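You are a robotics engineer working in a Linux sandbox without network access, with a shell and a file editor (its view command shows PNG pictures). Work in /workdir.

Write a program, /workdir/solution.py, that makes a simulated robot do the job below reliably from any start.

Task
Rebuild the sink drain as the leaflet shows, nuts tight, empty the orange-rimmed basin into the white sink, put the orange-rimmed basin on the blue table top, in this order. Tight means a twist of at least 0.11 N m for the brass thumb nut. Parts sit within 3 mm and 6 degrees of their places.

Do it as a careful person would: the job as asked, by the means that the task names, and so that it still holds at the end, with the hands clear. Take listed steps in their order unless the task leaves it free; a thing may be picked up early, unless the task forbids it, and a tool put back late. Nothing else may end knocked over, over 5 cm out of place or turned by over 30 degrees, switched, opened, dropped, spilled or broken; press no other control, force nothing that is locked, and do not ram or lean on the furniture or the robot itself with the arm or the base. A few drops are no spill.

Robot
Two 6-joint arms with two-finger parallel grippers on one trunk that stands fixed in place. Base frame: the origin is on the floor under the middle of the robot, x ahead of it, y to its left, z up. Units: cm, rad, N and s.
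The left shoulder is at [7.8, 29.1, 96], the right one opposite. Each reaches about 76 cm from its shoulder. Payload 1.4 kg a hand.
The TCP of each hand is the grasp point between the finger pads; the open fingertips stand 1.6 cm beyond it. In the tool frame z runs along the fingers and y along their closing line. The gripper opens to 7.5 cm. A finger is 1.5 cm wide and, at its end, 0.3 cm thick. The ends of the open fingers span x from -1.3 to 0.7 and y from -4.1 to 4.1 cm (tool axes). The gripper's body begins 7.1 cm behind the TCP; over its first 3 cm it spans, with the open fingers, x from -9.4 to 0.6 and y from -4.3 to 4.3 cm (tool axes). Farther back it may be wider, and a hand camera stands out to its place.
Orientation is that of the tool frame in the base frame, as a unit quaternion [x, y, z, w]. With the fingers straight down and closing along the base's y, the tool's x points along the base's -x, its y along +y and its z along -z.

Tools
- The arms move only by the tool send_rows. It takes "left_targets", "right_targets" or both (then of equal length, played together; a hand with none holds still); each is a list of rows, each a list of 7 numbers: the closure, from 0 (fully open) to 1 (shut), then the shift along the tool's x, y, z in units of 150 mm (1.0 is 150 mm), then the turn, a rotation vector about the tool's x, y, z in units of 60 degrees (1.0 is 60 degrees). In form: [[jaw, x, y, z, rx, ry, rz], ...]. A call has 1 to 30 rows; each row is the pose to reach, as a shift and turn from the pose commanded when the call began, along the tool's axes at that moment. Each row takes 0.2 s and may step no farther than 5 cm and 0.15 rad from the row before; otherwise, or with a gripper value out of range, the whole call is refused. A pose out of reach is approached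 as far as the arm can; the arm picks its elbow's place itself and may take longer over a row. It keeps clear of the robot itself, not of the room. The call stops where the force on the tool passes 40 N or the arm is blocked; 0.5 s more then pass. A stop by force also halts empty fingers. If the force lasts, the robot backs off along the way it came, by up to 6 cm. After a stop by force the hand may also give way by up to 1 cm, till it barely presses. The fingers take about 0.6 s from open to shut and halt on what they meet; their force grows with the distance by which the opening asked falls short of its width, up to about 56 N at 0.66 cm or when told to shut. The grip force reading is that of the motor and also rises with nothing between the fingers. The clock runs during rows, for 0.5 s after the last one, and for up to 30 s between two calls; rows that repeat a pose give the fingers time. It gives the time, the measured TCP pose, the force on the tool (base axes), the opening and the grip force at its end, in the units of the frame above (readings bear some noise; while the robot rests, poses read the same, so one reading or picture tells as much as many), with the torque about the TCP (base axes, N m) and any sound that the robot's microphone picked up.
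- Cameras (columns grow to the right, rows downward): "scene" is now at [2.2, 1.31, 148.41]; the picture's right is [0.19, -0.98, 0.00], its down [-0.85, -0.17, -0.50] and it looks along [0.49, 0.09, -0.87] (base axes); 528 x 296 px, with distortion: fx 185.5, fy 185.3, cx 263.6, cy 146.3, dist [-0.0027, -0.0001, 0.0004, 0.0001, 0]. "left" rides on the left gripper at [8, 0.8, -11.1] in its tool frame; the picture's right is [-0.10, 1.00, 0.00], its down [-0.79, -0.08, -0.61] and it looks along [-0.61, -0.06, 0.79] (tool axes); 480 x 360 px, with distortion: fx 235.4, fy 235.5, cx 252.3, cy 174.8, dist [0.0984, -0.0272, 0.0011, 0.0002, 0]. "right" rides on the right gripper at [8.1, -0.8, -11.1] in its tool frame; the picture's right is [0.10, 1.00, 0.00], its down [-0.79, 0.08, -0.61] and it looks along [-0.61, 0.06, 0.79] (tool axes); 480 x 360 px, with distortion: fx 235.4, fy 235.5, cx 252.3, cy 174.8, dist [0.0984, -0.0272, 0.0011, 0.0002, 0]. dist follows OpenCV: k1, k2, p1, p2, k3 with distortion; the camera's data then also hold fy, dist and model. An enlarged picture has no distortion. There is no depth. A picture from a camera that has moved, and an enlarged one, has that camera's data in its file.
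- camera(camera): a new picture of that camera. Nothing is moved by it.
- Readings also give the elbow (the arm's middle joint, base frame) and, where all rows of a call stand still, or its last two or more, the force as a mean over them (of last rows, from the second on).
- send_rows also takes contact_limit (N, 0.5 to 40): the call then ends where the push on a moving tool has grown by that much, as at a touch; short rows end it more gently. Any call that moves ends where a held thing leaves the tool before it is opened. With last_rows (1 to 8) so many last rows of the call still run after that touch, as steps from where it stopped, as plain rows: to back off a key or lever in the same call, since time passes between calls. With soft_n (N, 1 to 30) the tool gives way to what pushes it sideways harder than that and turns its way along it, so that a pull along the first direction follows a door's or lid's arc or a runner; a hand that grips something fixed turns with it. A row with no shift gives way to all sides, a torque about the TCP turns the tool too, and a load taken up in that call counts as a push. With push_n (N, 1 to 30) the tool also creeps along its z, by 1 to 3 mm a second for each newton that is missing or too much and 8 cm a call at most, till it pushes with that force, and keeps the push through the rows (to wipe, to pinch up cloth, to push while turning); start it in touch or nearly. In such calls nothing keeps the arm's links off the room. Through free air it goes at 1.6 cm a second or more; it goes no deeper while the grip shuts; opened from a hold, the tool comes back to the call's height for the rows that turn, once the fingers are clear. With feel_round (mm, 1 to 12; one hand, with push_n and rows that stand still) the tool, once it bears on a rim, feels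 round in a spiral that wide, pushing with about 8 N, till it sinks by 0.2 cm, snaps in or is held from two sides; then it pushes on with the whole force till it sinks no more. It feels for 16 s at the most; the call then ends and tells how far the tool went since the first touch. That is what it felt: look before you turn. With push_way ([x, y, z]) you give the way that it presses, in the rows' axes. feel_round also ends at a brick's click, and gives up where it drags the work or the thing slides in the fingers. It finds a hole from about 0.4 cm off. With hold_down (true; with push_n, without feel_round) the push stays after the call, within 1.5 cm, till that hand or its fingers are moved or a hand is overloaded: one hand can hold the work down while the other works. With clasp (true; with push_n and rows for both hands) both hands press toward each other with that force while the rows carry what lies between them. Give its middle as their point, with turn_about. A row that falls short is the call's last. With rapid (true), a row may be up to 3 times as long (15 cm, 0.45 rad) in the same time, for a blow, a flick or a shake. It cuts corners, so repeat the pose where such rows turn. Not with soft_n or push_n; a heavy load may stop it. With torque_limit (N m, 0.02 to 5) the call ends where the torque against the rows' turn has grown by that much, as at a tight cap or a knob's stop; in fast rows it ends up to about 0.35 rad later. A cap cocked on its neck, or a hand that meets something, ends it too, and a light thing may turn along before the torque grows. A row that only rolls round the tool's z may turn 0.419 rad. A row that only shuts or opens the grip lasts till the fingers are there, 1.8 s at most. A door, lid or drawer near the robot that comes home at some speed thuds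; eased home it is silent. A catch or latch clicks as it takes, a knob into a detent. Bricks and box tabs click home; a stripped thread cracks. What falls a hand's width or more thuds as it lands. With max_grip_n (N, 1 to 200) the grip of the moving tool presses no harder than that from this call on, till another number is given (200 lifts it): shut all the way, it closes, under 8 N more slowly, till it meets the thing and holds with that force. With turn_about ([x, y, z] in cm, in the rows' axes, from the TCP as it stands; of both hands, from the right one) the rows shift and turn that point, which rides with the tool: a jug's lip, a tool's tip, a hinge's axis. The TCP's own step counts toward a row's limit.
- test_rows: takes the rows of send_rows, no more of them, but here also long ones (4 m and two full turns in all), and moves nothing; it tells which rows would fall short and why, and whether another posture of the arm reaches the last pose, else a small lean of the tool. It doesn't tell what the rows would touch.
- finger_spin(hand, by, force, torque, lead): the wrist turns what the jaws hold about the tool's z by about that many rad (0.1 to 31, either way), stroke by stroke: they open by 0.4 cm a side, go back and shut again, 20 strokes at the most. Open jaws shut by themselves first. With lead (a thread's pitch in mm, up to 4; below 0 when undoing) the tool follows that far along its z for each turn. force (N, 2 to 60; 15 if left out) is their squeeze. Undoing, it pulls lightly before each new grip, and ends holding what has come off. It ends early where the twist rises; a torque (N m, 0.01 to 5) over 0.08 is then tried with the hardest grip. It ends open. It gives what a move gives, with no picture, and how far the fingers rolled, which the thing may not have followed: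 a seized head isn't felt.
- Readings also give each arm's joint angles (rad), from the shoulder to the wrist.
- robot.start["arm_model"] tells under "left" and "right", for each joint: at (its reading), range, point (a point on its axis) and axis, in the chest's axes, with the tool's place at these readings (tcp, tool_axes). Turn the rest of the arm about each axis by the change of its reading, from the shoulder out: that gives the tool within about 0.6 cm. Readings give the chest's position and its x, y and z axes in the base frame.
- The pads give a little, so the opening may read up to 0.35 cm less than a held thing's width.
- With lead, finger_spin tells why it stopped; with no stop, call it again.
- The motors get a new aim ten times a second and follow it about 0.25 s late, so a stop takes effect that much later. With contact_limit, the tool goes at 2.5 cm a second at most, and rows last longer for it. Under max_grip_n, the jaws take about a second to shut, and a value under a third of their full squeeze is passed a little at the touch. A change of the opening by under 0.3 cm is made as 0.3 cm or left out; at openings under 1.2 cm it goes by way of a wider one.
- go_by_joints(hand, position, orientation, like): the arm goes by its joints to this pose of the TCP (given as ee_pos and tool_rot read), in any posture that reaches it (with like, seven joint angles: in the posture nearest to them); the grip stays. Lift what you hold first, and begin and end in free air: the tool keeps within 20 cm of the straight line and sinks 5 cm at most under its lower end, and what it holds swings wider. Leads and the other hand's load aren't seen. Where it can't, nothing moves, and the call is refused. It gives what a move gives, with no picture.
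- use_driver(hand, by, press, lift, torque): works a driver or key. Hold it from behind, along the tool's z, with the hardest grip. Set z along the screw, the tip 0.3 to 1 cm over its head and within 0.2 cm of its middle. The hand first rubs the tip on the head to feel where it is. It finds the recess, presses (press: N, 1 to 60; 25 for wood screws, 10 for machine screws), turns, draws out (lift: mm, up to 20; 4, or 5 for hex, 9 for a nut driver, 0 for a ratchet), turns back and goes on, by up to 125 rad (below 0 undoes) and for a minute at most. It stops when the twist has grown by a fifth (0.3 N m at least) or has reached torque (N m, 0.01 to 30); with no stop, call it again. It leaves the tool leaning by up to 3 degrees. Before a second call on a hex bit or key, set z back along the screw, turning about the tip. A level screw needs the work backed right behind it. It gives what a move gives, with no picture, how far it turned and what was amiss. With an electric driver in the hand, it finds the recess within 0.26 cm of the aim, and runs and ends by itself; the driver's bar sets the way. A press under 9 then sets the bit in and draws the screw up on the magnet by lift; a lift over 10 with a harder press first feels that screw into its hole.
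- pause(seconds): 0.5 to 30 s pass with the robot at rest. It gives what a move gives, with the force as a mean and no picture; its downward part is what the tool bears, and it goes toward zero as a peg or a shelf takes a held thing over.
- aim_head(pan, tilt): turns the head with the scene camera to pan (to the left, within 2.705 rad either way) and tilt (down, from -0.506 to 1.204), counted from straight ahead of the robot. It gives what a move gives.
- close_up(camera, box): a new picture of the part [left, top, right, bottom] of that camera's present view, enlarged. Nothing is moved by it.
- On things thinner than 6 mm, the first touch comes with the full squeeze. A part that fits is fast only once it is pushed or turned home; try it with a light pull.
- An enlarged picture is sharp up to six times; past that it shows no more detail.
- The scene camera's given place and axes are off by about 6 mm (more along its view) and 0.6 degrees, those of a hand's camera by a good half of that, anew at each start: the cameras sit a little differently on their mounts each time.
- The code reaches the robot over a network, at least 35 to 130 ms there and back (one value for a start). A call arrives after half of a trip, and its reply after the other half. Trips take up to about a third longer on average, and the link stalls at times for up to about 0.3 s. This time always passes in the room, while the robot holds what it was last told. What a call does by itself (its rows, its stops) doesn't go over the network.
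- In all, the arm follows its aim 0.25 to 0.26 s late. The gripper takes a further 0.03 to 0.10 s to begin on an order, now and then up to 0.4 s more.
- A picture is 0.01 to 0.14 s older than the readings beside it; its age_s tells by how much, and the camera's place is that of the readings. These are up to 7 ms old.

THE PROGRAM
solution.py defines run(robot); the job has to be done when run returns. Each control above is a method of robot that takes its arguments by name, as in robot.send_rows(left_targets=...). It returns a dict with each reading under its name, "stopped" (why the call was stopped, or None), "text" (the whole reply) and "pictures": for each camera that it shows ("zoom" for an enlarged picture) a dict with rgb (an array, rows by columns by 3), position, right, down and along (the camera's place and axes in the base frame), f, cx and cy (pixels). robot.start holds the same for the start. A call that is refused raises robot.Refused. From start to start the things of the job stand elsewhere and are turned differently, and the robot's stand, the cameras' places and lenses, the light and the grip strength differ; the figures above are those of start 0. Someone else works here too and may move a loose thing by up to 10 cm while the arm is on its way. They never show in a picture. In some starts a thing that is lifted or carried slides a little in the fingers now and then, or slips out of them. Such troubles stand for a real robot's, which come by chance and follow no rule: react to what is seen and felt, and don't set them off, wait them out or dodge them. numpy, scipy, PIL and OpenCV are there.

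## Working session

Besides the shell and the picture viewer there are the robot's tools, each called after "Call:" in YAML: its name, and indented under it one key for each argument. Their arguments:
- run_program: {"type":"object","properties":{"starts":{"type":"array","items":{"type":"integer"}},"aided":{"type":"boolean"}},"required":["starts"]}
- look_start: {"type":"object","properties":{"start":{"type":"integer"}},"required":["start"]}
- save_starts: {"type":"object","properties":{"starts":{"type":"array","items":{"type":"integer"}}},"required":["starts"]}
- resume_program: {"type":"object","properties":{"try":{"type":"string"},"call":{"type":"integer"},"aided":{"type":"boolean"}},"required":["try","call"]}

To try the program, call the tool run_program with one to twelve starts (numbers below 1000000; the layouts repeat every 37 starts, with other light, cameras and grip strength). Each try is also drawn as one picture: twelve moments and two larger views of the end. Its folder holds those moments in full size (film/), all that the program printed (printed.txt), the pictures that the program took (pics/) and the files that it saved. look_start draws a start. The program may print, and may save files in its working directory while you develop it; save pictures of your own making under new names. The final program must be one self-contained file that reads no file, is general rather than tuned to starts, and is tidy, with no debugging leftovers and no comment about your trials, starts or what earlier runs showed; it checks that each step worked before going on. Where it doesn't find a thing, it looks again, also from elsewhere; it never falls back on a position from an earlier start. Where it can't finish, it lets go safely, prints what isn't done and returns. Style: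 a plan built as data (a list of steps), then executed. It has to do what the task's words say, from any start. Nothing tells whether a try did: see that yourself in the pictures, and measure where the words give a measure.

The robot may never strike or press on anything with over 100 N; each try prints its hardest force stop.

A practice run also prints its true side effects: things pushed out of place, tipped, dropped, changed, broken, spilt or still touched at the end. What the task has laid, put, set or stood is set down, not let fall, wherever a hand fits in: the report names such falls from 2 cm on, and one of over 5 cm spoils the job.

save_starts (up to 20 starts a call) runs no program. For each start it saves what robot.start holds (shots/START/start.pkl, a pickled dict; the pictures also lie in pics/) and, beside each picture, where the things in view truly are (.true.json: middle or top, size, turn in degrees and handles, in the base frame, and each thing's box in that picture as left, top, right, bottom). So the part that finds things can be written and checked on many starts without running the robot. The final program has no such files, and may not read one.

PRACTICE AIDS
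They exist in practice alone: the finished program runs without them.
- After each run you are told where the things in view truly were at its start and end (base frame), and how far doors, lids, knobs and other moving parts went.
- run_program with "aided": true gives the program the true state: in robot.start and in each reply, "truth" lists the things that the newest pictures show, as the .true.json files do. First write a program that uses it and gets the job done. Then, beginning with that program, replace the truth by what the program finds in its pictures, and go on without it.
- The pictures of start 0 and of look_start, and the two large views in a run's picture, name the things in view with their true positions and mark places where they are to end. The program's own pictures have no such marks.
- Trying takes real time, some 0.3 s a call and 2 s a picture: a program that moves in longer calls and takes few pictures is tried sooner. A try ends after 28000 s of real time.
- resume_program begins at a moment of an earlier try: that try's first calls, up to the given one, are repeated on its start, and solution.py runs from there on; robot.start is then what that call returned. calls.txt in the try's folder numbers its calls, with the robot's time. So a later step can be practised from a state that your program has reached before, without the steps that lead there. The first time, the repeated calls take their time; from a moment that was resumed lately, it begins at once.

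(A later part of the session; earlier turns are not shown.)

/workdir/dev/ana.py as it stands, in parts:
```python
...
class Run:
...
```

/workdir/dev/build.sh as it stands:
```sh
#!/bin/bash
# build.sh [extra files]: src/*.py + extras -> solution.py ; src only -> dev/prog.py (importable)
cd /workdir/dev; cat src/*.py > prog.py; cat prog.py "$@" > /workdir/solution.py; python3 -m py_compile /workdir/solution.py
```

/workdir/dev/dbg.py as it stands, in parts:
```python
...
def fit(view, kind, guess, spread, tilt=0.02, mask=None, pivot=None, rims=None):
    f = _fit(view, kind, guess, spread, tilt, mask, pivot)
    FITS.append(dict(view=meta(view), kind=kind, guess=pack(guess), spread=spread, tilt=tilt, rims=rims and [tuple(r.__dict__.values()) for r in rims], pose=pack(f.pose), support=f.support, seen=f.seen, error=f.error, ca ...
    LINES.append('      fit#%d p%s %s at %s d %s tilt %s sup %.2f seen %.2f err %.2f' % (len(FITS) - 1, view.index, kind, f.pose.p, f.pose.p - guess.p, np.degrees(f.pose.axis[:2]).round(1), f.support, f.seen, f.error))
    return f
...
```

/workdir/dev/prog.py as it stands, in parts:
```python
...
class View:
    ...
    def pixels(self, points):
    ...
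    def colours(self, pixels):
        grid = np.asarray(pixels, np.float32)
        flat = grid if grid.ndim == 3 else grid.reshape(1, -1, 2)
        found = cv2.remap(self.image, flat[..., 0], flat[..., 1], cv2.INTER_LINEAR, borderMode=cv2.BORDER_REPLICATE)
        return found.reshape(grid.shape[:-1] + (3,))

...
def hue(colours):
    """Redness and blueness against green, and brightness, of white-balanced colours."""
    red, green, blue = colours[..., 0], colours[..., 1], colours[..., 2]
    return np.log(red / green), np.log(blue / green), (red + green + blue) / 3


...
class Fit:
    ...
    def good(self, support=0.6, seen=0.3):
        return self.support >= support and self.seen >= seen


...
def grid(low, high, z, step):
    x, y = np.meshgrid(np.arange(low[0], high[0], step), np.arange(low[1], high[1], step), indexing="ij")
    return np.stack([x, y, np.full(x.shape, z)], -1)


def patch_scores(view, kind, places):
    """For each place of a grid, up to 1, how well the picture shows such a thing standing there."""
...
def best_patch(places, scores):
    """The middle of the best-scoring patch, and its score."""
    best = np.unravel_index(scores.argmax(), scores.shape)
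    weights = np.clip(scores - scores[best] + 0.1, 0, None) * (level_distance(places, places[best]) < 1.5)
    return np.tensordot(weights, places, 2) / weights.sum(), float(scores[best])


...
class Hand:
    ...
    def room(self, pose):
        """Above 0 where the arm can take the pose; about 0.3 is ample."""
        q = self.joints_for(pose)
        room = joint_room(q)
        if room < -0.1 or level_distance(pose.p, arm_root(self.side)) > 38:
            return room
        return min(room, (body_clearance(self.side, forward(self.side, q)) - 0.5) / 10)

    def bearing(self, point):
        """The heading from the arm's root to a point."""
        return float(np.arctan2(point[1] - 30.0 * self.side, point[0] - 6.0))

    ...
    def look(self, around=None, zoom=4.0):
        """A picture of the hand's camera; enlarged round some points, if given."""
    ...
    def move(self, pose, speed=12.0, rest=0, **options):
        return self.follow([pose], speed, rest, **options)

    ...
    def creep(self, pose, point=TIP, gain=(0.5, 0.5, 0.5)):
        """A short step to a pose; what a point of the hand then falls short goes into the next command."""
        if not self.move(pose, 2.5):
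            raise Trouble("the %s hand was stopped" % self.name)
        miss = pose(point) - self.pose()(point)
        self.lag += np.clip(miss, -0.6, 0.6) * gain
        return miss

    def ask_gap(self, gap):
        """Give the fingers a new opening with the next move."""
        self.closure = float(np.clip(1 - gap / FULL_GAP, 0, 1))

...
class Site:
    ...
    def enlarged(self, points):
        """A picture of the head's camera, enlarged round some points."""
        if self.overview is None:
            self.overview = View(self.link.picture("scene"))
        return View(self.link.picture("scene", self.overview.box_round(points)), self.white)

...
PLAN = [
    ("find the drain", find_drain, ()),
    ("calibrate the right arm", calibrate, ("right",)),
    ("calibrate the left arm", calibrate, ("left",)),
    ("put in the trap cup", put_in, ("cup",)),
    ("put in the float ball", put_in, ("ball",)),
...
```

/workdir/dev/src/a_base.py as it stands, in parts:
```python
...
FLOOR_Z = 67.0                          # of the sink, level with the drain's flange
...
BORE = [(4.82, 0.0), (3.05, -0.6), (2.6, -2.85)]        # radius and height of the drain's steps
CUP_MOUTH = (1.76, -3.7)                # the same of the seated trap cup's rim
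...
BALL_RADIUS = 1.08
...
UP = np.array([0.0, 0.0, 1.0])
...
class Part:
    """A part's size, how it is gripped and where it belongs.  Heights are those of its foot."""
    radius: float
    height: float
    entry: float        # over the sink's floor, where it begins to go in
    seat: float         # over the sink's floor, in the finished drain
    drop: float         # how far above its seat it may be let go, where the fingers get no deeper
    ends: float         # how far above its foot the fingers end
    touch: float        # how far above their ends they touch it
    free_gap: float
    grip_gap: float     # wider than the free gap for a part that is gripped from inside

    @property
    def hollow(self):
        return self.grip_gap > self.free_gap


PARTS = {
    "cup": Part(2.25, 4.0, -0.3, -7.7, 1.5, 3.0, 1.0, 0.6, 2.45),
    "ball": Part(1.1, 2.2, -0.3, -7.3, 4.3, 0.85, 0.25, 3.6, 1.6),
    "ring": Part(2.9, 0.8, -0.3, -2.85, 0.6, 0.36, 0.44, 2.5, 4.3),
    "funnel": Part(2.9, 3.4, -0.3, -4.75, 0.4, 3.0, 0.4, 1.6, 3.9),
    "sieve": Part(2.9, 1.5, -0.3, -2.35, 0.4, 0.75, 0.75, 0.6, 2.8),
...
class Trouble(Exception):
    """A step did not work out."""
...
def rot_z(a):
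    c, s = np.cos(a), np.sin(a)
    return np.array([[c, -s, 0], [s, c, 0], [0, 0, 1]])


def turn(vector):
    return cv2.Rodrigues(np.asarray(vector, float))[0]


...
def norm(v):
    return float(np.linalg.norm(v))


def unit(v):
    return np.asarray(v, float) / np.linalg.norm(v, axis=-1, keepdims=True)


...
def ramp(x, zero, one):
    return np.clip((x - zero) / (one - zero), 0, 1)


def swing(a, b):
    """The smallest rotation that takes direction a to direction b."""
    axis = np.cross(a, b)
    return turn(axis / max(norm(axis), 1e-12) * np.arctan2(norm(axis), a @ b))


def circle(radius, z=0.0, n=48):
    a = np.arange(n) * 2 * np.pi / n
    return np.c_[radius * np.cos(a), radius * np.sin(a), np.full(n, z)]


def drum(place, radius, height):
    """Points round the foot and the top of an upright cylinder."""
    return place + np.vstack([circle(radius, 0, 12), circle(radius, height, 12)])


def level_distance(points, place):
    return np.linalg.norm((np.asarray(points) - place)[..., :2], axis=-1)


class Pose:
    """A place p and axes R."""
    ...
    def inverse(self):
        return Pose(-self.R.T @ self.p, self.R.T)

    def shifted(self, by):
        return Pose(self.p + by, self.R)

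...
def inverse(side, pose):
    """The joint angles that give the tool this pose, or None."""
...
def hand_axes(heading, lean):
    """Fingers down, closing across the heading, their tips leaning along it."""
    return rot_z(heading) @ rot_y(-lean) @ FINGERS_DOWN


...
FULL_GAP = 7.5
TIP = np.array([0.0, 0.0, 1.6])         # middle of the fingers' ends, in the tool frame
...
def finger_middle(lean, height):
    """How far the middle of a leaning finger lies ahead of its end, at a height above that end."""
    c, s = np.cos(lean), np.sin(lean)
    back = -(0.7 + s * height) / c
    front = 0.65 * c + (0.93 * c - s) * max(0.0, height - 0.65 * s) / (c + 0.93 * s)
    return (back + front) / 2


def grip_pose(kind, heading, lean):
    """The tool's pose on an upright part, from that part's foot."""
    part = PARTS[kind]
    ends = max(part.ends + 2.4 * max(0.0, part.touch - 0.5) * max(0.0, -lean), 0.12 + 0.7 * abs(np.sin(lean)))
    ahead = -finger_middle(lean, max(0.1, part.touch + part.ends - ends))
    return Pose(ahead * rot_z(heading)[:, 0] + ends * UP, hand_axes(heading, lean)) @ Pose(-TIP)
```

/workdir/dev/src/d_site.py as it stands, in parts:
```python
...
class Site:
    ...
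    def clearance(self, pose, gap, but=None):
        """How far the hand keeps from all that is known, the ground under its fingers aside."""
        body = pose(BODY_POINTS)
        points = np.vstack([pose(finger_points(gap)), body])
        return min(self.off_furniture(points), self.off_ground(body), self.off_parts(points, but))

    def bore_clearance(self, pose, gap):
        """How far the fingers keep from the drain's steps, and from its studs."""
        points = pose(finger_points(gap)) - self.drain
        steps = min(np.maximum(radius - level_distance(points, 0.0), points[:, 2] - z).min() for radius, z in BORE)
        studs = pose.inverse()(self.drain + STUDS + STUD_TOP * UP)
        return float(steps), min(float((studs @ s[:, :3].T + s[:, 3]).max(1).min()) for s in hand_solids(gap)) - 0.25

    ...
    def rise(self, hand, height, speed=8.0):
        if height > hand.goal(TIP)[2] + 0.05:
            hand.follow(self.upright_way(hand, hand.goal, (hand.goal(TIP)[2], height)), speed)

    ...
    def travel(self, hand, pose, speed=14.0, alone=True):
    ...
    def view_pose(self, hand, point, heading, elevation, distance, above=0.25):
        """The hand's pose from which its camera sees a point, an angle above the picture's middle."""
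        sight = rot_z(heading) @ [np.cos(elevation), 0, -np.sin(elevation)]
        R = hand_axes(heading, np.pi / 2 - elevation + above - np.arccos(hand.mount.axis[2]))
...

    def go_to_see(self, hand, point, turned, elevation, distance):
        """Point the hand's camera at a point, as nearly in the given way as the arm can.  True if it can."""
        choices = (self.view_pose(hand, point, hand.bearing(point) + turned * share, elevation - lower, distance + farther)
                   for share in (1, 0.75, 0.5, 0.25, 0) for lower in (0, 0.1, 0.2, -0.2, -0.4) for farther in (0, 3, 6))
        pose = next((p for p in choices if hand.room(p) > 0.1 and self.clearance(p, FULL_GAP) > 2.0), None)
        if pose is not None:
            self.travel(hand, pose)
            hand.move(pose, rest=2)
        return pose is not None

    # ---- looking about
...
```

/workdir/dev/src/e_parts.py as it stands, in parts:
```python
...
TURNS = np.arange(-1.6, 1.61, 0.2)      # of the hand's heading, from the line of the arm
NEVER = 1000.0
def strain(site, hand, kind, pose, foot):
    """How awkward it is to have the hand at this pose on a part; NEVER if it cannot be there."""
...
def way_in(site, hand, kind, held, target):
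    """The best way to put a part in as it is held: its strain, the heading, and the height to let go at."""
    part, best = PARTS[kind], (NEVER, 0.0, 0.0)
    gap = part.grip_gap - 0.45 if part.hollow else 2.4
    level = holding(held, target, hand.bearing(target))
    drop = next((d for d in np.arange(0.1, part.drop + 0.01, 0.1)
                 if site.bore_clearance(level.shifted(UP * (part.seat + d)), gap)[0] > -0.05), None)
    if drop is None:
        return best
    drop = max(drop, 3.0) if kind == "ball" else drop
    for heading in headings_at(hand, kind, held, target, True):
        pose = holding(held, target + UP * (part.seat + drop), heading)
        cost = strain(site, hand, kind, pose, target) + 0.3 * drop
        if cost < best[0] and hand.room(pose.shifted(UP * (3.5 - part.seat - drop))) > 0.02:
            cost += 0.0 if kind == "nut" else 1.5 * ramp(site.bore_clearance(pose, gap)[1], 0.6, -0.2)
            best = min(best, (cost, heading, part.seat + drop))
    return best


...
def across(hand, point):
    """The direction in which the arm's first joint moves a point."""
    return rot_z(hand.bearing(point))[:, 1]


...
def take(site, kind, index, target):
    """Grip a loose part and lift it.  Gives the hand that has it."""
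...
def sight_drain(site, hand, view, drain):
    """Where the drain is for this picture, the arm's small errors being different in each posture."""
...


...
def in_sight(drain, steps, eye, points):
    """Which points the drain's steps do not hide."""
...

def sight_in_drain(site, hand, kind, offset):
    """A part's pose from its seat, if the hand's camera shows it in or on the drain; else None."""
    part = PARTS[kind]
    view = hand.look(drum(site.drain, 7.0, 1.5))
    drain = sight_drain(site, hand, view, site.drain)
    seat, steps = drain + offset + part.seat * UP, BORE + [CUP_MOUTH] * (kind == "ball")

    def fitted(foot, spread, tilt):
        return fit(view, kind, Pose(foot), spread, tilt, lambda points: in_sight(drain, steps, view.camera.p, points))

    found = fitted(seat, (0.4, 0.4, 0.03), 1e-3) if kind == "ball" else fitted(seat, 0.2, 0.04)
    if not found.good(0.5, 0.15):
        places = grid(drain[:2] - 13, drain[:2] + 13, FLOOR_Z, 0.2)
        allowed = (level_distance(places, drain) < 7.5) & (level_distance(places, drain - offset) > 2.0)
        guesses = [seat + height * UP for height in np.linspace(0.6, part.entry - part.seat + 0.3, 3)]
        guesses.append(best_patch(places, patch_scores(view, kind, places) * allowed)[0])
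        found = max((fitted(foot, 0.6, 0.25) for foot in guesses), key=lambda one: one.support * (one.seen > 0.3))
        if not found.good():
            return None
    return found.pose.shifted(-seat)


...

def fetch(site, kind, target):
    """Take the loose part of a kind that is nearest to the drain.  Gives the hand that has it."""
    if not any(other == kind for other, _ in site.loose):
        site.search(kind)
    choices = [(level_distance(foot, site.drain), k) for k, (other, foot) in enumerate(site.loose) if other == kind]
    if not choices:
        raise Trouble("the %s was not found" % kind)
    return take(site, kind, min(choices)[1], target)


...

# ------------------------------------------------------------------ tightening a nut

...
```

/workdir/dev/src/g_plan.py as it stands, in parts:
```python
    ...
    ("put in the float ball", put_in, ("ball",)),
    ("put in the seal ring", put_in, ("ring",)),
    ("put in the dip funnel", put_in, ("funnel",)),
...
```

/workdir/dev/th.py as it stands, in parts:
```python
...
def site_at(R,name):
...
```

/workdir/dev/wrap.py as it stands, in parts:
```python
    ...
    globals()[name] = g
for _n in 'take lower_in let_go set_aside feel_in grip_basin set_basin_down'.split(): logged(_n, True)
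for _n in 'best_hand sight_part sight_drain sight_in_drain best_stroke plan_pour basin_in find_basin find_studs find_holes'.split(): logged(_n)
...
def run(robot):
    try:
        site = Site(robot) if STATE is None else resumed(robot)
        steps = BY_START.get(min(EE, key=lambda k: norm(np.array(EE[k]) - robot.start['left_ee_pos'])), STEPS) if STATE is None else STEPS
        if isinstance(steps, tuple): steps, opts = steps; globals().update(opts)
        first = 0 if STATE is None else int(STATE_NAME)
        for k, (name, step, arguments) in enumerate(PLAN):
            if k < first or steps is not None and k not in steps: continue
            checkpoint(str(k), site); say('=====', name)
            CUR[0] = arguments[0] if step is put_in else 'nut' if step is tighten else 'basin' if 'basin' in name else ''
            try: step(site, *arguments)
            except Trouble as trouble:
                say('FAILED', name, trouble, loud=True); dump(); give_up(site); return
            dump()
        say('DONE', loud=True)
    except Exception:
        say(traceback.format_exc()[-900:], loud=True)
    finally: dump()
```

```bash
cd /workdir/dev; rm -rf src_old4; cp -r src src_old4; python3 - <<'E'
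import re
def sub(f,a,b,n=1):
    s=open('src/'+f).read(); assert s.count(a)>=1,(f,a); open('src/'+f,'w').write(s.replace(a,b) if n==0 else s.replace(a,b,n))
sub('a_base.py','''    grip_gap: float     # wider than the free gap for a part that is gripped from inside
''','''    grip_gap: float     # wider than the free gap for a part that is gripped from inside
    back: float = 0.0   # how far it is gripped from the fingers' middle toward their lower corner
''')
sub('a_base.py','"funnel": Part(2.9, 3.4, -0.3, -4.75, 0.4, 3.0, 0.4, 1.6, 3.9),','"funnel": Part(2.9, 3.4, -0.3, -4.75, 2.0, 3.0, 0.2, 6.6, 5.3, 0.25),')
sub('a_base.py','''    ahead = -finger_middle(lean, max(0.1, part.touch + part.ends - ends))
    return Pose(ahead * rot_z(heading)[:, 0] + ends * UP, hand_axes(heading, lean)) @ Pose(-TIP)''','''    ahead = -finger_middle(lean, max(0.1, part.touch + part.ends - ends))
    return Pose(ahead * rot_z(heading)[:, 0] + ends * UP, hand_axes(heading, lean)) @ Pose(-TIP - (part.back, 0, 0))''')
sub('d_site.py','''        pose = next((p for p in choices if hand.room(p) > 0.1 and self.clearance(p, FULL_GAP) > 2.0), None)
        if pose is not None:
            self.travel(hand, pose)
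            hand.move(pose, rest=2)
        return pose is not None
''','''        return self.go_to_first(hand, choices)

    def go_to_first(self, hand, poses):
        """Bring the hand to rest at the first of the poses that it can freely take.  True if there is one."""
        pose = next((p for p in poses if hand.room(p) > 0.08 and self.clearance(p, FULL_GAP) > 2.0), None)
        if pose is not None:
            self.travel(hand, pose)
            hand.move(pose, rest=2)
        return pose is not None

    def go_above(self, point):
        """Bring a hand's camera as steeply over a point as the arms allow.  Gives that hand."""
        for elevations in ((1.4, 1.3), (1.25, 1.2, 1.15, 1.1)):
            for hand in sorted(self.hands.values(), key=lambda hand: norm(hand.goal.p - point)):
                if self.go_to_first(hand, (self.view_pose(hand, point, hand.bearing(point) + turned, elevation, 23.0, 0.42)
                                           for elevation in elevations for turned in (0, 0.5, -0.5, 1, -1, 1.4, -1.4))):
                    return hand
        raise Trouble("no hand can look down into the drain")
''')
sub('e_parts.py','''    gap = part.grip_gap - 0.45 if part.hollow else 2.4
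''','''    gap = part.grip_gap - 0.45 if part.hollow else 2.4 if kind == "ball" else part.free_gap
''')
sub('e_parts.py','1.5 * ramp(site.bore_clearance(pose, gap)[1], 0.6, -0.2)','3.0 * ramp(site.bore_clearance(pose, gap)[1], 0.6, -0.2)')
s=open('src/e_parts.py').read()
a=s.index('def sight_in_drain('); b=s.index('def fetch(')
s=s[:a]+'''def ball_in_cup(view, drain):
    """How far the ball lies from the drain's axis, by where the picture has its orange disc; None if nowhere."""
    middle = drain + (PARTS["ball"].seat + BALL_RADIUS) * UP
    places = grid(middle[:2] - 0.9, middle[:2] + 0.9, middle[2], 0.04).reshape(-1, 1, 3)
    out = BALL_RADIUS * circle(1.0, n=36) @ swing(UP, unit(view.camera.p - middle)).T
    seen = in_sight(drain, BORE + [CUP_MOUTH], view.camera.p, (places + out).reshape(-1, 3)).reshape(len(places), -1)
    inner, outer = (ramp(hue(view.colours(view.pixels(places + share * out)))[0], -0.3, 0.5) for share in (0.82, 1.07))
    scores = ((inner - outer) * seen).sum(1) / np.maximum(seen.sum(1), 18)
    weights = np.clip(scores - 0.9 * scores.max(), 0, None)
    return weights @ places[:, 0] / weights.sum() - middle if scores.max() > 0.28 else None


def sight_in_drain(site, hand, kind, offset):
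    """A part's pose from its seat, if the hand's camera shows it in or on the drain; else None."""
    part = PARTS[kind]
    view = hand.look(drum(site.drain, 7.0, 1.5))
    drain = sight_drain(site, hand, view, site.drain)
    seat = drain + offset + part.seat * UP

    def fitted(foot, spread, tilt):
        return fit(view, kind, Pose(foot), spread, tilt, lambda points: in_sight(drain, BORE, view.camera.p, points))

    if kind == "ball":
        off = ball_in_cup(view, drain)
        if off is not None:
            return Pose(off)
    else:
        found = fitted(seat, 0.2, 0.04)
        if found.good(0.6, 0.15):
            return found.pose.shifted(-seat)
    places = grid(drain[:2] - 13, drain[:2] + 13, FLOOR_Z, 0.2)
    allowed = (level_distance(places, drain) < 7.5) & (level_distance(places, drain - offset) > 2.0)
    guesses = [seat + height * UP for height in np.linspace(0.6, part.entry - part.seat + 0.3, 3)]
    guesses.append(best_patch(places, patch_scores(view, kind, places) * allowed)[0])
    found = max((fitted(foot, 0.6, 0.25) for foot in guesses), key=lambda one: one.support * (one.seen > 0.3))
    return found.pose.shifted(-seat) if found.good() else None


def is_seated(kind, off):
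    """Whether a pose from a part's seat is as near as a picture can tell."""
    return (off is not None and off.tilt < 0.09 and abs(off.p[2] - 0.2) < 0.45
            and level_distance(off.p, 0.0) < (1.0 if kind == "ball" else 0.5))


def look_into_drain(site, hand, kind, offset):
    """A part's pose from its seat, seen from another side too if need be; None if it is not there."""
    seat, off = site.drain + offset + PARTS[kind].seat * UP, None
    if kind == "ball":
        return sight_in_drain(site, site.go_above(seat), kind, offset)
    for way in ((0.0, 1.0, 23.0), (0.6, 0.95, 23.0)):
        if not is_seated(kind, off) and site.go_to_see(hand, seat, *way):
            off = sight_in_drain(site, hand, kind, offset) or off
    return off


'''+s[b:]
a=s.index('# ------------------------------------------------------------------ tightening a nut')
s=s[:a]+'''# ------------------------------------------------------------------ centring the ball

def on_ball(drain, heading, aside, height=0.0):
    """The shut fingers' pose on the ball's top, swung about the bore's mouth so that their ends move aside."""
    top = PARTS["ball"].seat + 2 * BALL_RADIUS + 0.11
    pose = Pose(drain + top * UP + 0.1 * rot_z(heading)[:, 0], hand_axes(heading, 0.35)) @ Pose(-TIP)
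    return pose.turned(turn(np.cross(aside, UP) / -top), drain).shifted(height * UP)


def roll_ball(site, off):
    """Roll the ball to the cup's middle under the fingers' ends, which must go twice as far."""
    drain, way = site.drain, -unit(off)
    begin, end = -way * min(norm(off), 0.55), way * min(max(norm(off), 2 * norm(off) - 0.55), 0.6)

    def cost(hand, heading):
        return (max(strain(site, hand, "ball", on_ball(drain, heading, aside, height), drain)
                    for aside, height in ((begin, 0.0), (end, 0.0), (begin, 5.0)))
                + 3.0 * ramp(site.bore_clearance(on_ball(drain, heading, begin), 0.0)[1], 0.6, -0.2)
                + 0.01 * norm(hand.goal.p - drain))

    hand, heading = min(((hand, heading) for hand in site.hands.values() for heading in hand.bearing(drain) + TURNS),
                        key=lambda choice: cost(*choice))
    if cost(hand, heading) >= NEVER:
        raise Trouble("no hand reaches the ball in the cup")
    hand.ask_gap(0.0)
    site.travel(hand, on_ball(drain, heading, begin, 7.6).shifted(0.8 * across(hand, drain)))
    for height, slant in ((6.8, 0.55), (6.0, 0.35), (5.0, 0.15), (4.0, 0), (3.0, 0), (2.0, 0), (1.2, 0), (0.6, 0)):
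        hand.creep(on_ball(drain, heading, begin, height).shifted(slant * across(hand, drain)))
        if height == 6.0:
            drain = sight_drain(site, hand, hand.look(drum(drain, 6.0, 1.5)), drain)
    for aside in np.linspace(begin, end, 4):
        hand.creep(on_ball(drain, heading, aside, -0.4), gain=(0.5, 0.5, 0.0))
    hand.move(on_ball(drain, heading, end, 1.5), 6.0)
    site.rise(hand, FLOOR_Z + 4.0)


def centre_ball(site):
    """The ball rolls about in the cup as it lands: see where it lies, and roll it to the middle."""
    for tries_left in range(5, -1, -1):
        off = look_into_drain(site, None, "ball", np.zeros(3))
        if not is_seated("ball", off):
            raise Trouble("the ball is not seen in the cup")
        if norm(off.p) < (0.2 if tries_left > 1 else 0.27):
            return
        if tries_left:
            roll_ball(site, off.p)
    print("The ball lies in the cup, but %.0f mm off its middle." % (10 * norm(off.p)))


'''+s[a:]
open('src/e_parts.py','w').write(s)
sub('g_plan.py','''    ("put in the seal ring"''','''    ("roll the ball to the cup's middle", centre_ball, ()),
    ("put in the seal ring"''')
E
sed -i "s/for _n in 'take lower_in let_go set_aside/for _n in 'roll_ball take lower_in let_go set_aside/; s/else 'nut' if step is tighten/else 'ball' if step is centre_ball else 'nut' if step is tighten/" wrap.py
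cat > s4.py <<'E'
STEPS = list(range(9))
E
./build.sh dbg.py wrap.py s4.py; cat > g6.py <<'E'
from th import *
R=Run('39.0'); site=site_at(R,'4')
for d in ((52,-10),(52,-5),(47,-10),(47,-5),(47,5),(42,0),(37,5),(37,-10)):
    site.drain=drain=np.r_[d,67.]; site.loose=[]; out=[]
    for hand in site.hands.values():
        hand.errors[:]=0
        def cost(heading,off):
            begin,end=off,-off
            return max(strain(site, hand, "ball", on_ball(drain, heading, aside, height), drain) for aside, height in ((begin, 0.0), (end, 0.0), (begin, 5.0)))+ 3.0 * ramp(site.bore_clearance(on_ball(drain, heading, begin), 0.0)[1], 0.6, -0.2)
        out.append(np.array([min(cost(h,off) for h in hand.bearing(drain)+TURNS) for off in circle(.55,n=4)]).round(1))
        # funnel
        out.append([(l,*np.round(way_in(site,hand,'funnel',grip_pose('funnel',0.,l).inverse(),drain),2).tolist()) for l in (.1,.35,.6)])
    print(d,*out)
E
python3 g6.py
```

```text
(52, -10) [1000. 1000. 1000. 1000.] [(0.1, 1000.0, 0.0, 0.0), (0.35, 1000.0, 0.0, 0.0), (0.6, 0.42, -0.72, -3.35)] [0.3 0.1 0.3 0.1] [(0.1, 0.54, 1.21, -3.55), (0.35, 0.41, 0.81, -3.45), (0.6, 0.44, 0.81, -3.35)]
(52, -5) [1000. 1000. 1000. 1000.] [(0.1, 1000.0, 0.0, 0.0), (0.35, 1000.0, 0.0, 0.0), (0.6, 0.42, -0.65, -3.35)] [0.2 0.1 0.2 0.1] [(0.1, 1.1, 2.1, -3.55), (0.35, 0.4, 0.7, -3.45), (0.6, 0.43, 0.7, -3.35)]
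(47, -10) [1000. 1000. 1000. 1000.] [(0.1, 1000.0, 0.0, 0.0), (0.35, 1.34, -0.77, -3.45), (0.6, 0.42, -0.77, -3.35)] [0.3 0.1 0.3 0.1] [(0.1, 0.41, 1.05, -3.55), (0.35, 0.41, 0.85, -3.45), (0.6, 0.43, 0.65, -3.35)]
(47, -5) [0.2 0.1 0.2 0.1] [(0.1, 1000.0, 0.0, 0.0), (0.35, 0.39, -0.71, -3.45), (0.6, 0.42, -0.71, -3.35)] [0.2 0.1 0.3 0.1] [(0.1, 0.38, 0.95, -3.55), (0.35, 0.4, 0.75, -3.45), (0.6, 0.43, 0.75, -3.35)]
(47, 5) [0.2 0.1 0.3 0.1] [(0.1, 0.38, -0.95, -3.55), (0.35, 0.4, -0.75, -3.45), (0.6, 0.43, -0.75, -3.35)] [0.2 0.1 0.2 0.1] [(0.1, 1000.0, 0.0, 0.0), (0.35, 0.39, 0.71, -3.45), (0.6, 0.42, 0.71, -3.35)]
(42, 0) [0.2 0.1 0.2 0.1] [(0.1, 0.37, -0.89, -3.55), (0.35, 0.39, -0.69, -3.45), (0.6, 0.42, -0.69, -3.35)] [0.2 0.1 0.2 0.1] [(0.1, 0.37, 0.89, -3.55), (0.35, 0.39, 0.69, -3.45), (0.6, 0.42, 0.69, -3.35)]
(37, 5) [0.2 0.1 0.2 0.1] [(0.1, 0.38, -1.08, -3.55), (0.35, 0.39, -0.68, -3.45), (0.6, 0.42, -0.68, -3.35)] [0.3 0.1 0.3 0.1] [(0.1, 0.37, 1.05, -3.55), (0.35, 0.39, 0.85, -3.45), (0.6, 0.42, 0.85, -3.35)]
(37, -10) [0.2 0.1 0.2 0.1] [(0.1, 0.62, -2.11, -3.55), (0.35, 0.39, -0.91, -3.45), (0.6, 0.42, -0.91, -3.35)] [0.2 0.1 0.3 0.1] [(0.1, 0.38, 0.97, -3.55), (0.35, 0.4, 0.77, -3.45), (0.6, 0.43, 0.77, -3.35)]
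```

```bash
cd /workdir/dev; cat s1.py; cat src/f_basin.py
```

```text
PROBE = False
def V(rate, d, **k): return (None, dict(POUR_RATE=rate, BEHIND=d, **k))
BY_START = {0: V(.1, 3, PROBE=True), 1: V(.07, 3, PROBE=True), 2: V(.14, 3), 4: V(.1, 4.5), 6: V(.14, 4.5), 7: V(.07, 1.5), 8: V(.045, 3), 10: V(.1, 1.5)}
_rise = Site.rise
def rise(self, hand, height, speed=8.0):
    import inspect
    fr = inspect.currentframe().f_back
    if PROBE and fr.f_code.co_name == 'tighten' and fr.f_locals['stud'] == 0:
        L = fr.f_locals; h0 = L['headings'][1]
        hand.follow([L['pose_at'](h) for h in L['headings'][::-1] if h0 >= h > heading_of(hand.goal)] + [L['pose_at'](h0)])
        hand.set_gap(0.0, max_grip_n=26)
        for k in range(14):
            hand.move(L['pose_at'](h0 - 0.06 * k), 3.0, rest=1); say('probe', k, 'heading %.3f gap %.2f' % (heading_of(hand.pose()) - h0, hand.gap), self.link.last[hand.name + '_wrist_torque'], tt())
        hand.set_gap(3.2, max_grip_n=200)
    _rise(self, hand, height, speed)
Site.rise = rise
_clear = clear_hands
def clear_hands(site):
    _clear(site); site.enlarged(drum(site.drain, 25.0, 10.0)); say('rate', POUR_RATE, 'behind', BEHIND, loud=True)
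PLAN[-1] = (PLAN[-1][0], clear_hands, ())


# ------------------------------------------------------------------ the basin

BASIN_SHAPE = np.vstack([circle(BASIN_RADIUS, 10.2, 24), circle(14.5, BASIN_HEIGHT, 24), circle(12.2, 5.0, 24), circle(10.7, 0, 24)])
LIP = np.array([14.0, 0.0, 11.5])
BASIN_WEIGHT, USUAL_WATER = 2.5, 4.2        # N
RIM_DEPTH = 5.8
CARRY_Z = 79.0
POUR_Z = 70.0
BRINK, DRY_TILT, FULL_TILT = 0.7, 1.36, 1.55        # no water runs yet; the last has run; the tilt that is aimed for
POUR_RATE = 0.1                             # rad/s; faster, the stream is wider than the drain
BEHIND = 3.0                                # how far the stream is thrown from the lip

# the grip's angle from the lip, the lip's direction, and how far past the drain the lip is before the tilt begins
POURS = [(grip, direction, ahead) for grip in np.radians([-150, -142, -135, -127])
         for direction in np.radians(np.arange(-97.5, -40, 7.5)) for ahead in (10.0, 4.0)]


def rim_grip(depth=RIM_DEPTH):
    """The tool's pose astride the rim on the basin's x axis, slanting in under its skirt."""
    along = np.array([-np.sin(0.65), 0.0, -np.cos(0.65)])
    closing = np.array([np.cos(0.65), 0.0, -np.sin(0.65)])
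    R = np.c_[np.cross(closing, along), closing, along] @ rot_y(-0.36)
    return Pose(np.array([14.2, 0.0, 10.85]) + depth * along, R) @ Pose(-TIP)


def sags(hand, q, basin, water):
    """How far the joints give under the basin at a pose: for its own weight, and for so much water."""
    points, axes, _ = chain(hand.side, q)
    downhill = -basin.R[2, :2] / max(np.sin(basin.tilt), 1e-6)
    pool = np.r_[downhill * np.interp(basin.tilt, (0, 0.2, 0.4, 1.3), (0, 4.2, 6.1, 10.5)), min(3.3, 0.8 + 3 * basin.tilt)]
    levers = basin([5.5 * UP, pool])[:, None] - hand.errors[6:9] - points
    moments = 0.01 * (levers[..., 0] * axes[:, 1] - levers[..., 1] * axes[:, 0])
    return moments * JOINT_GIVE * [[BASIN_WEIGHT], [water * ramp(basin.tilt, 1.45, 0.95)]]


def basin_margin(site, hand, basin, held):
    """Above 0 where the arm can hold the basin at a pose, and both keep clear of everything."""
    tool = basin @ held.inverse()
    q = hand.joints_for(tool)
    if joint_room(q) < 0:
        return -1.0
    joints = chain(hand.side, q)[0]
    arm = np.vstack([np.linspace(joints[k], joints[k + 1], 6) for k in (1, 2, 3)])
    shape, body = basin(BASIN_SHAPE), tool(BODY_POINTS)
    command = q - sags(hand, q, basin, USUAL_WATER).sum(0)

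    def off_tap(points):
        off = points - site.drain - TAP
        return np.linalg.norm(np.c_[np.minimum(off[:, 0], 0), off[:, 1], off[:, 2] - np.clip(off[:, 2], 0, 5)], axis=1).min()

    def off_other_arm(points):
        return level_distance(points, arm_root(-hand.side)).min() - 6.5

    clear = min(off_tap(shape) - 1.5, off_tap(body) - 1.5, off_tap(arm) - 5.0, site.before_leaflet(shape).min(),
                off_other_arm(shape), off_other_arm(body) - 1.0, off_other_arm(arm) - 5.0,
                (np.abs(shape) - CHEST).max(1).min(), shape[:, 0].min() - 12.0, body_clearance(hand.side, tool),
                body_clearance(hand.side, forward(hand.side, command)),
                body[:, 2].min() - RIM_Z - 1.5, arm[:, 2].min() - RIM_Z - 6.0,
                np.linalg.norm(shape[:, None] - arm, axis=-1).min() - 5.0)
    return min(joint_room(q), joint_room(command), clear / 15)


def tilted(site, pour, tilt):
    """The basin's pose, its x axis through the grip, that sends the stream into the drain."""
    grip, direction, ahead = pour
    R = rot_z(direction)
    lip = site.drain + R[:, 0] * np.interp(tilt, (0, BRINK, 1.3, FULL_TILT), (ahead, -BEHIND, -BEHIND, -1.0))
    basin = Pose(lip - R @ rot_y(tilt) @ LIP, R @ rot_y(tilt) @ rot_z(grip))
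    points = basin(BASIN_SHAPE)
    least = np.maximum(max(POUR_Z, CARRY_Z - 13 * tilt), RIM_Z + 2.5 - 2.0 * np.maximum(0, site.in_sink(points) - 2.0))
    return basin.shifted(UP * (least - points[:, 2]).max())


def between(first, last):
    """Even steps from one pose of the basin to another."""
    return first.steps_to(last, 5.0, 0.25)


def least_margin(site, hand, poses, floor=0.0):
    least, held = 1.0, rim_grip().inverse()
    for pose in poses:
        least = min(least, basin_margin(site, hand, pose, held))
        if least <= floor:
            break
    return least


def plan_pour(site, hand, foot, tabs):
    """Where to grip the basin and how to tilt it, with the widest margins: the grip's direction and the pour."""
    pours = [(least_margin(site, hand, (tilted(site, pour, tilt) for tilt in (FULL_TILT, 0.0, BRINK, 1.27, 0.98, 0.35))), pour)
             for pour in POURS]
    best = (0.0, None)
    for margin, pour in sorted(pours, key=lambda choice: -choice[0]):
        if margin <= best[0]:
            break
        over_sink = tilted(site, pour, 0.0)
        for yaw in np.arange(-np.pi, np.pi, 0.1):
            place = Pose(foot, rot_z(yaw))
            if abs(wrap(yaw - tabs, np.pi)) > 0.6 and hand.room(place @ rim_grip(-4.0)) > 0.05:
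                lifted = place.shifted(UP * (CARRY_Z - TABLE_Z))
                merit = (min(margin, least_margin(site, hand, [place, lifted] + between(lifted, over_sink), best[0]))
                         - 0.01 * abs(wrap(yaw - over_sink.yaw)))
                best = (merit, (yaw, pour)) if merit > best[0] else best
    if best[1] is None:
        raise Trouble("the arm cannot pour from where the basin stands")
    return best[1]


def basin_in(site, view):
    """The foot of the basin that a picture shows on the table, or None."""
    places = grid(site.drain[:2] - (45, 85), site.drain[:2] + (50, 10), TABLE_Z, 0.5)
    foot, score = best_patch(places, patch_scores(view, "basin", places))
    if score < 0.3:
        return None
    found = fit(view, "basin", fit(view, "basin", Pose(foot), 0.8, 0.02).pose, 0.4, 0.02)
    return found.pose.p if found.good() and found.pose.tilt < 0.1 and abs(found.pose.p[2] - TABLE_Z) < 3.5 else None


def find_basin(site):
    for reach in (0, 15):
        view = site.head_view(site.drain[0] + np.array([-25 - reach, 28 + reach]),
                              site.drain[1] + np.array([-68, -15 + reach]), [TABLE_Z, TABLE_Z + BASIN_HEIGHT])
        foot = basin_in(site, view)
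        if foot is not None:
            return np.r_[foot[:2], TABLE_Z]
    raise Trouble("the basin was not found")


def grip_basin(site):
    """Shut the right hand on the basin's rim.  Gives the pour that this grip was chosen for."""
    hand = site.hands["right"]
    foot = find_basin(site)
    hand.ask_gap(5.0)
    site.go_to_see(hand, foot + BASIN_HEIGHT * UP, 0.0, 0.8, 36.0)
    view = hand.look()
    foot = basin_in(site, view)
    if foot is None:
        raise Trouble("the basin is not where it was seen")
    yaw, pour = plan_pour(site, hand, foot, find_tabs(view, foot))
    place = Pose(foot, rot_z(yaw))
    site.travel(hand, place @ rim_grip(-4.0))
    hand.creep(place @ rim_grip(-3.0))
    found = fit(hand.look(), "basin", place, 0.5, 0.01)
    if not found.good(0.5, 0.1) or norm(found.pose.p - place.p) > 2.5:
        raise Trouble("the basin is not where it was seen")
    place = Pose(found.pose.p, place.R)
    for depth in (-1.5, 0.5, 2.5, 4.3, RIM_DEPTH):
        miss = hand.creep(place @ rim_grip(depth))
    site.basin_way, hand.held = [place], hand.pose().inverse() @ place
    hand.set_gap(0.0, rows=3, max_grip_n=200)
    if norm(miss) > 0.8 or not 1.5 < hand.gap < 3.4:
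        raise Trouble("the fingers missed the basin's rim")
    hand.load = "basin"
    return pour


def under_load(site, hand, basin, share=1.0):
    """The command with which the arm, bearing a share of the basin's weight, has it at a pose."""
    q = hand.joints_for(basin @ hand.held.inverse())
    if q is None:
        raise Trouble("the basin is out of the arm's reach")
    return forward(hand.side, q - share * sags(hand, q, basin, site.water).sum(0))


def carry(site, poses, shares=1.0):
    """Take the basin through poses, one in each row.  True if the arm was not stopped."""
    hand = site.hands["right"]
    done = hand.send([under_load(site, hand, *step) for step in zip(poses, np.broadcast_to(shares, len(poses)))])
    if done:
        hand.goal = poses[-1] @ hand.held.inverse()
    else:
        hand.command = hand.aim = under_load(site, hand, hand.goal @ hand.held)
    return done


def carry_to(site, pose, speed=8.0):
    """Take the basin to a pose on a straight line, in short calls, between which the grip is checked."""
    hand = site.hands["right"]
    for _ in range(3):
        poses = (hand.goal @ hand.held).steps_to(pose, 0.2 * speed, 0.01 * speed)
        if all(hand.holds() and carry(site, poses[first:first + 8]) for first in range(0, len(poses), 8)):
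            return
    raise Trouble("the arm was stopped with the basin" if hand.holds() else "the basin slipped out of the fingers")


def weigh(site, hand):
    """Tell from how far the joints give how much water the basin holds."""
    q = hand.joints_at(hand.reading())
    own, each_newton = sags(hand, q, hand.pose() @ hand.held, 1.0)
    site.water = max(0.0, float((q - inverse(hand.side, hand.command) - own) @ each_newton / (each_newton @ each_newton)))


def sight_basin_held(hand):
    """See by its far rim how the basin has swung in the fingers, and take that into account."""
    view = hand.look()
    pivot = view.tool(-UP)
    found = fit(view, "basin", view.tool @ hand.held, 0.1, (0.03, 0.1),
                lambda points: np.linalg.norm(points - pivot, axis=1) > 19, pivot)
    if found.good(0.3, 0.1):
        hand.held = view.tool.inverse() @ found.pose
    if hand.gap < 1.5 or norm(hand.held.axis - rim_grip().inverse().axis) > 0.25:
        raise Trouble("the basin slid in the fingers")


def pour_out(site, pour):
    """Lift the gripped basin, bring it over the sink, and tilt it evenly till it is empty."""
    hand, place = site.hands["right"], site.basin_way[0]
    carry(site, [place] * 5, np.linspace(0.2, 1.0, 5))
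    for height in (2.5, CARRY_Z - TABLE_Z):
        carry_to(site, place.shifted(UP * height), 3.0)
        weigh(site, hand)
        sight_basin_held(hand)
    site.basin_way.append(place.shifted(UP * (CARRY_Z - TABLE_Z)))
    for tilt in (0.0, BRINK / 2, BRINK):
        carry_to(site, tilted(site, pour, tilt))
        site.basin_way.append(tilted(site, pour, tilt))
        sight_basin_held(hand)
    tilts = np.r_[np.arange(BRINK + 0.1, DRY_TILT, 0.2 * POUR_RATE), np.linspace(DRY_TILT, FULL_TILT, 3)]
    whole = carry(site, [tilted(site, pour, tilt) for tilt in tilts])
    site.link.call("pause", seconds=3.0)
    reached = (hand.pose() @ hand.held).tilt
    site.basin_way += [tilted(site, pour, tilt) for tilt in (1.0, 1.28) if tilt < reached]
    sight_basin_held(hand)
    if not whole or (hand.pose() @ hand.held).tilt < DRY_TILT:
        raise Trouble("the basin was not tilted far enough")
    site.water = 0.0


def set_basin_down(site):
    """Take the basin back the way it came, set it down, and draw the fingers off its rim."""
    hand = site.hands["right"]
    if not site.basin_way:
        return
    if hand.holds():
        while len(site.basin_way) > 1:
            carry_to(site, site.basin_way[-1])
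            site.basin_way.pop()
        carry_to(site, site.basin_way[0].shifted(UP * 0.3), 3.0)
        carry(site, site.basin_way * 5, np.linspace(1.0, 0.0, 5))
    hand.load, site.basin_way = None, []
    hand.set_gap(5.0, rows=3)
    hand.move(hand.goal @ rim_grip().inverse() @ rim_grip(-4.0), 5.0)


def empty_basin(site):
    for tries_left in (3, 2, 1, 0):
        try:
            return pour_out(site, grip_basin(site))
        except Trouble:
            if not tries_left:
                raise
            set_basin_down(site)


def put_basin_down(site):
    """Set the basin down where it stood, and check that it stands there."""
    set_basin_down(site)
    foot = find_basin(site)
    if abs(foot[1] - site.drain[1]) > TABLE_SIDE - 5 or site.in_sink(foot) > -8:
        raise Trouble("the basin does not stand on the table top")
```

```bash
cd /workdir/dev; cat > s4.py <<'E'
_clear = clear_hands
def clear_hands(site):
    _clear(site); site.enlarged(drum(site.drain, 25.0, 10.0))
PLAN[-1] = (PLAN[-1][0], clear_hands, ())
E
./build.sh dbg.py wrap.py s4.py
```

```text
(no output)
```

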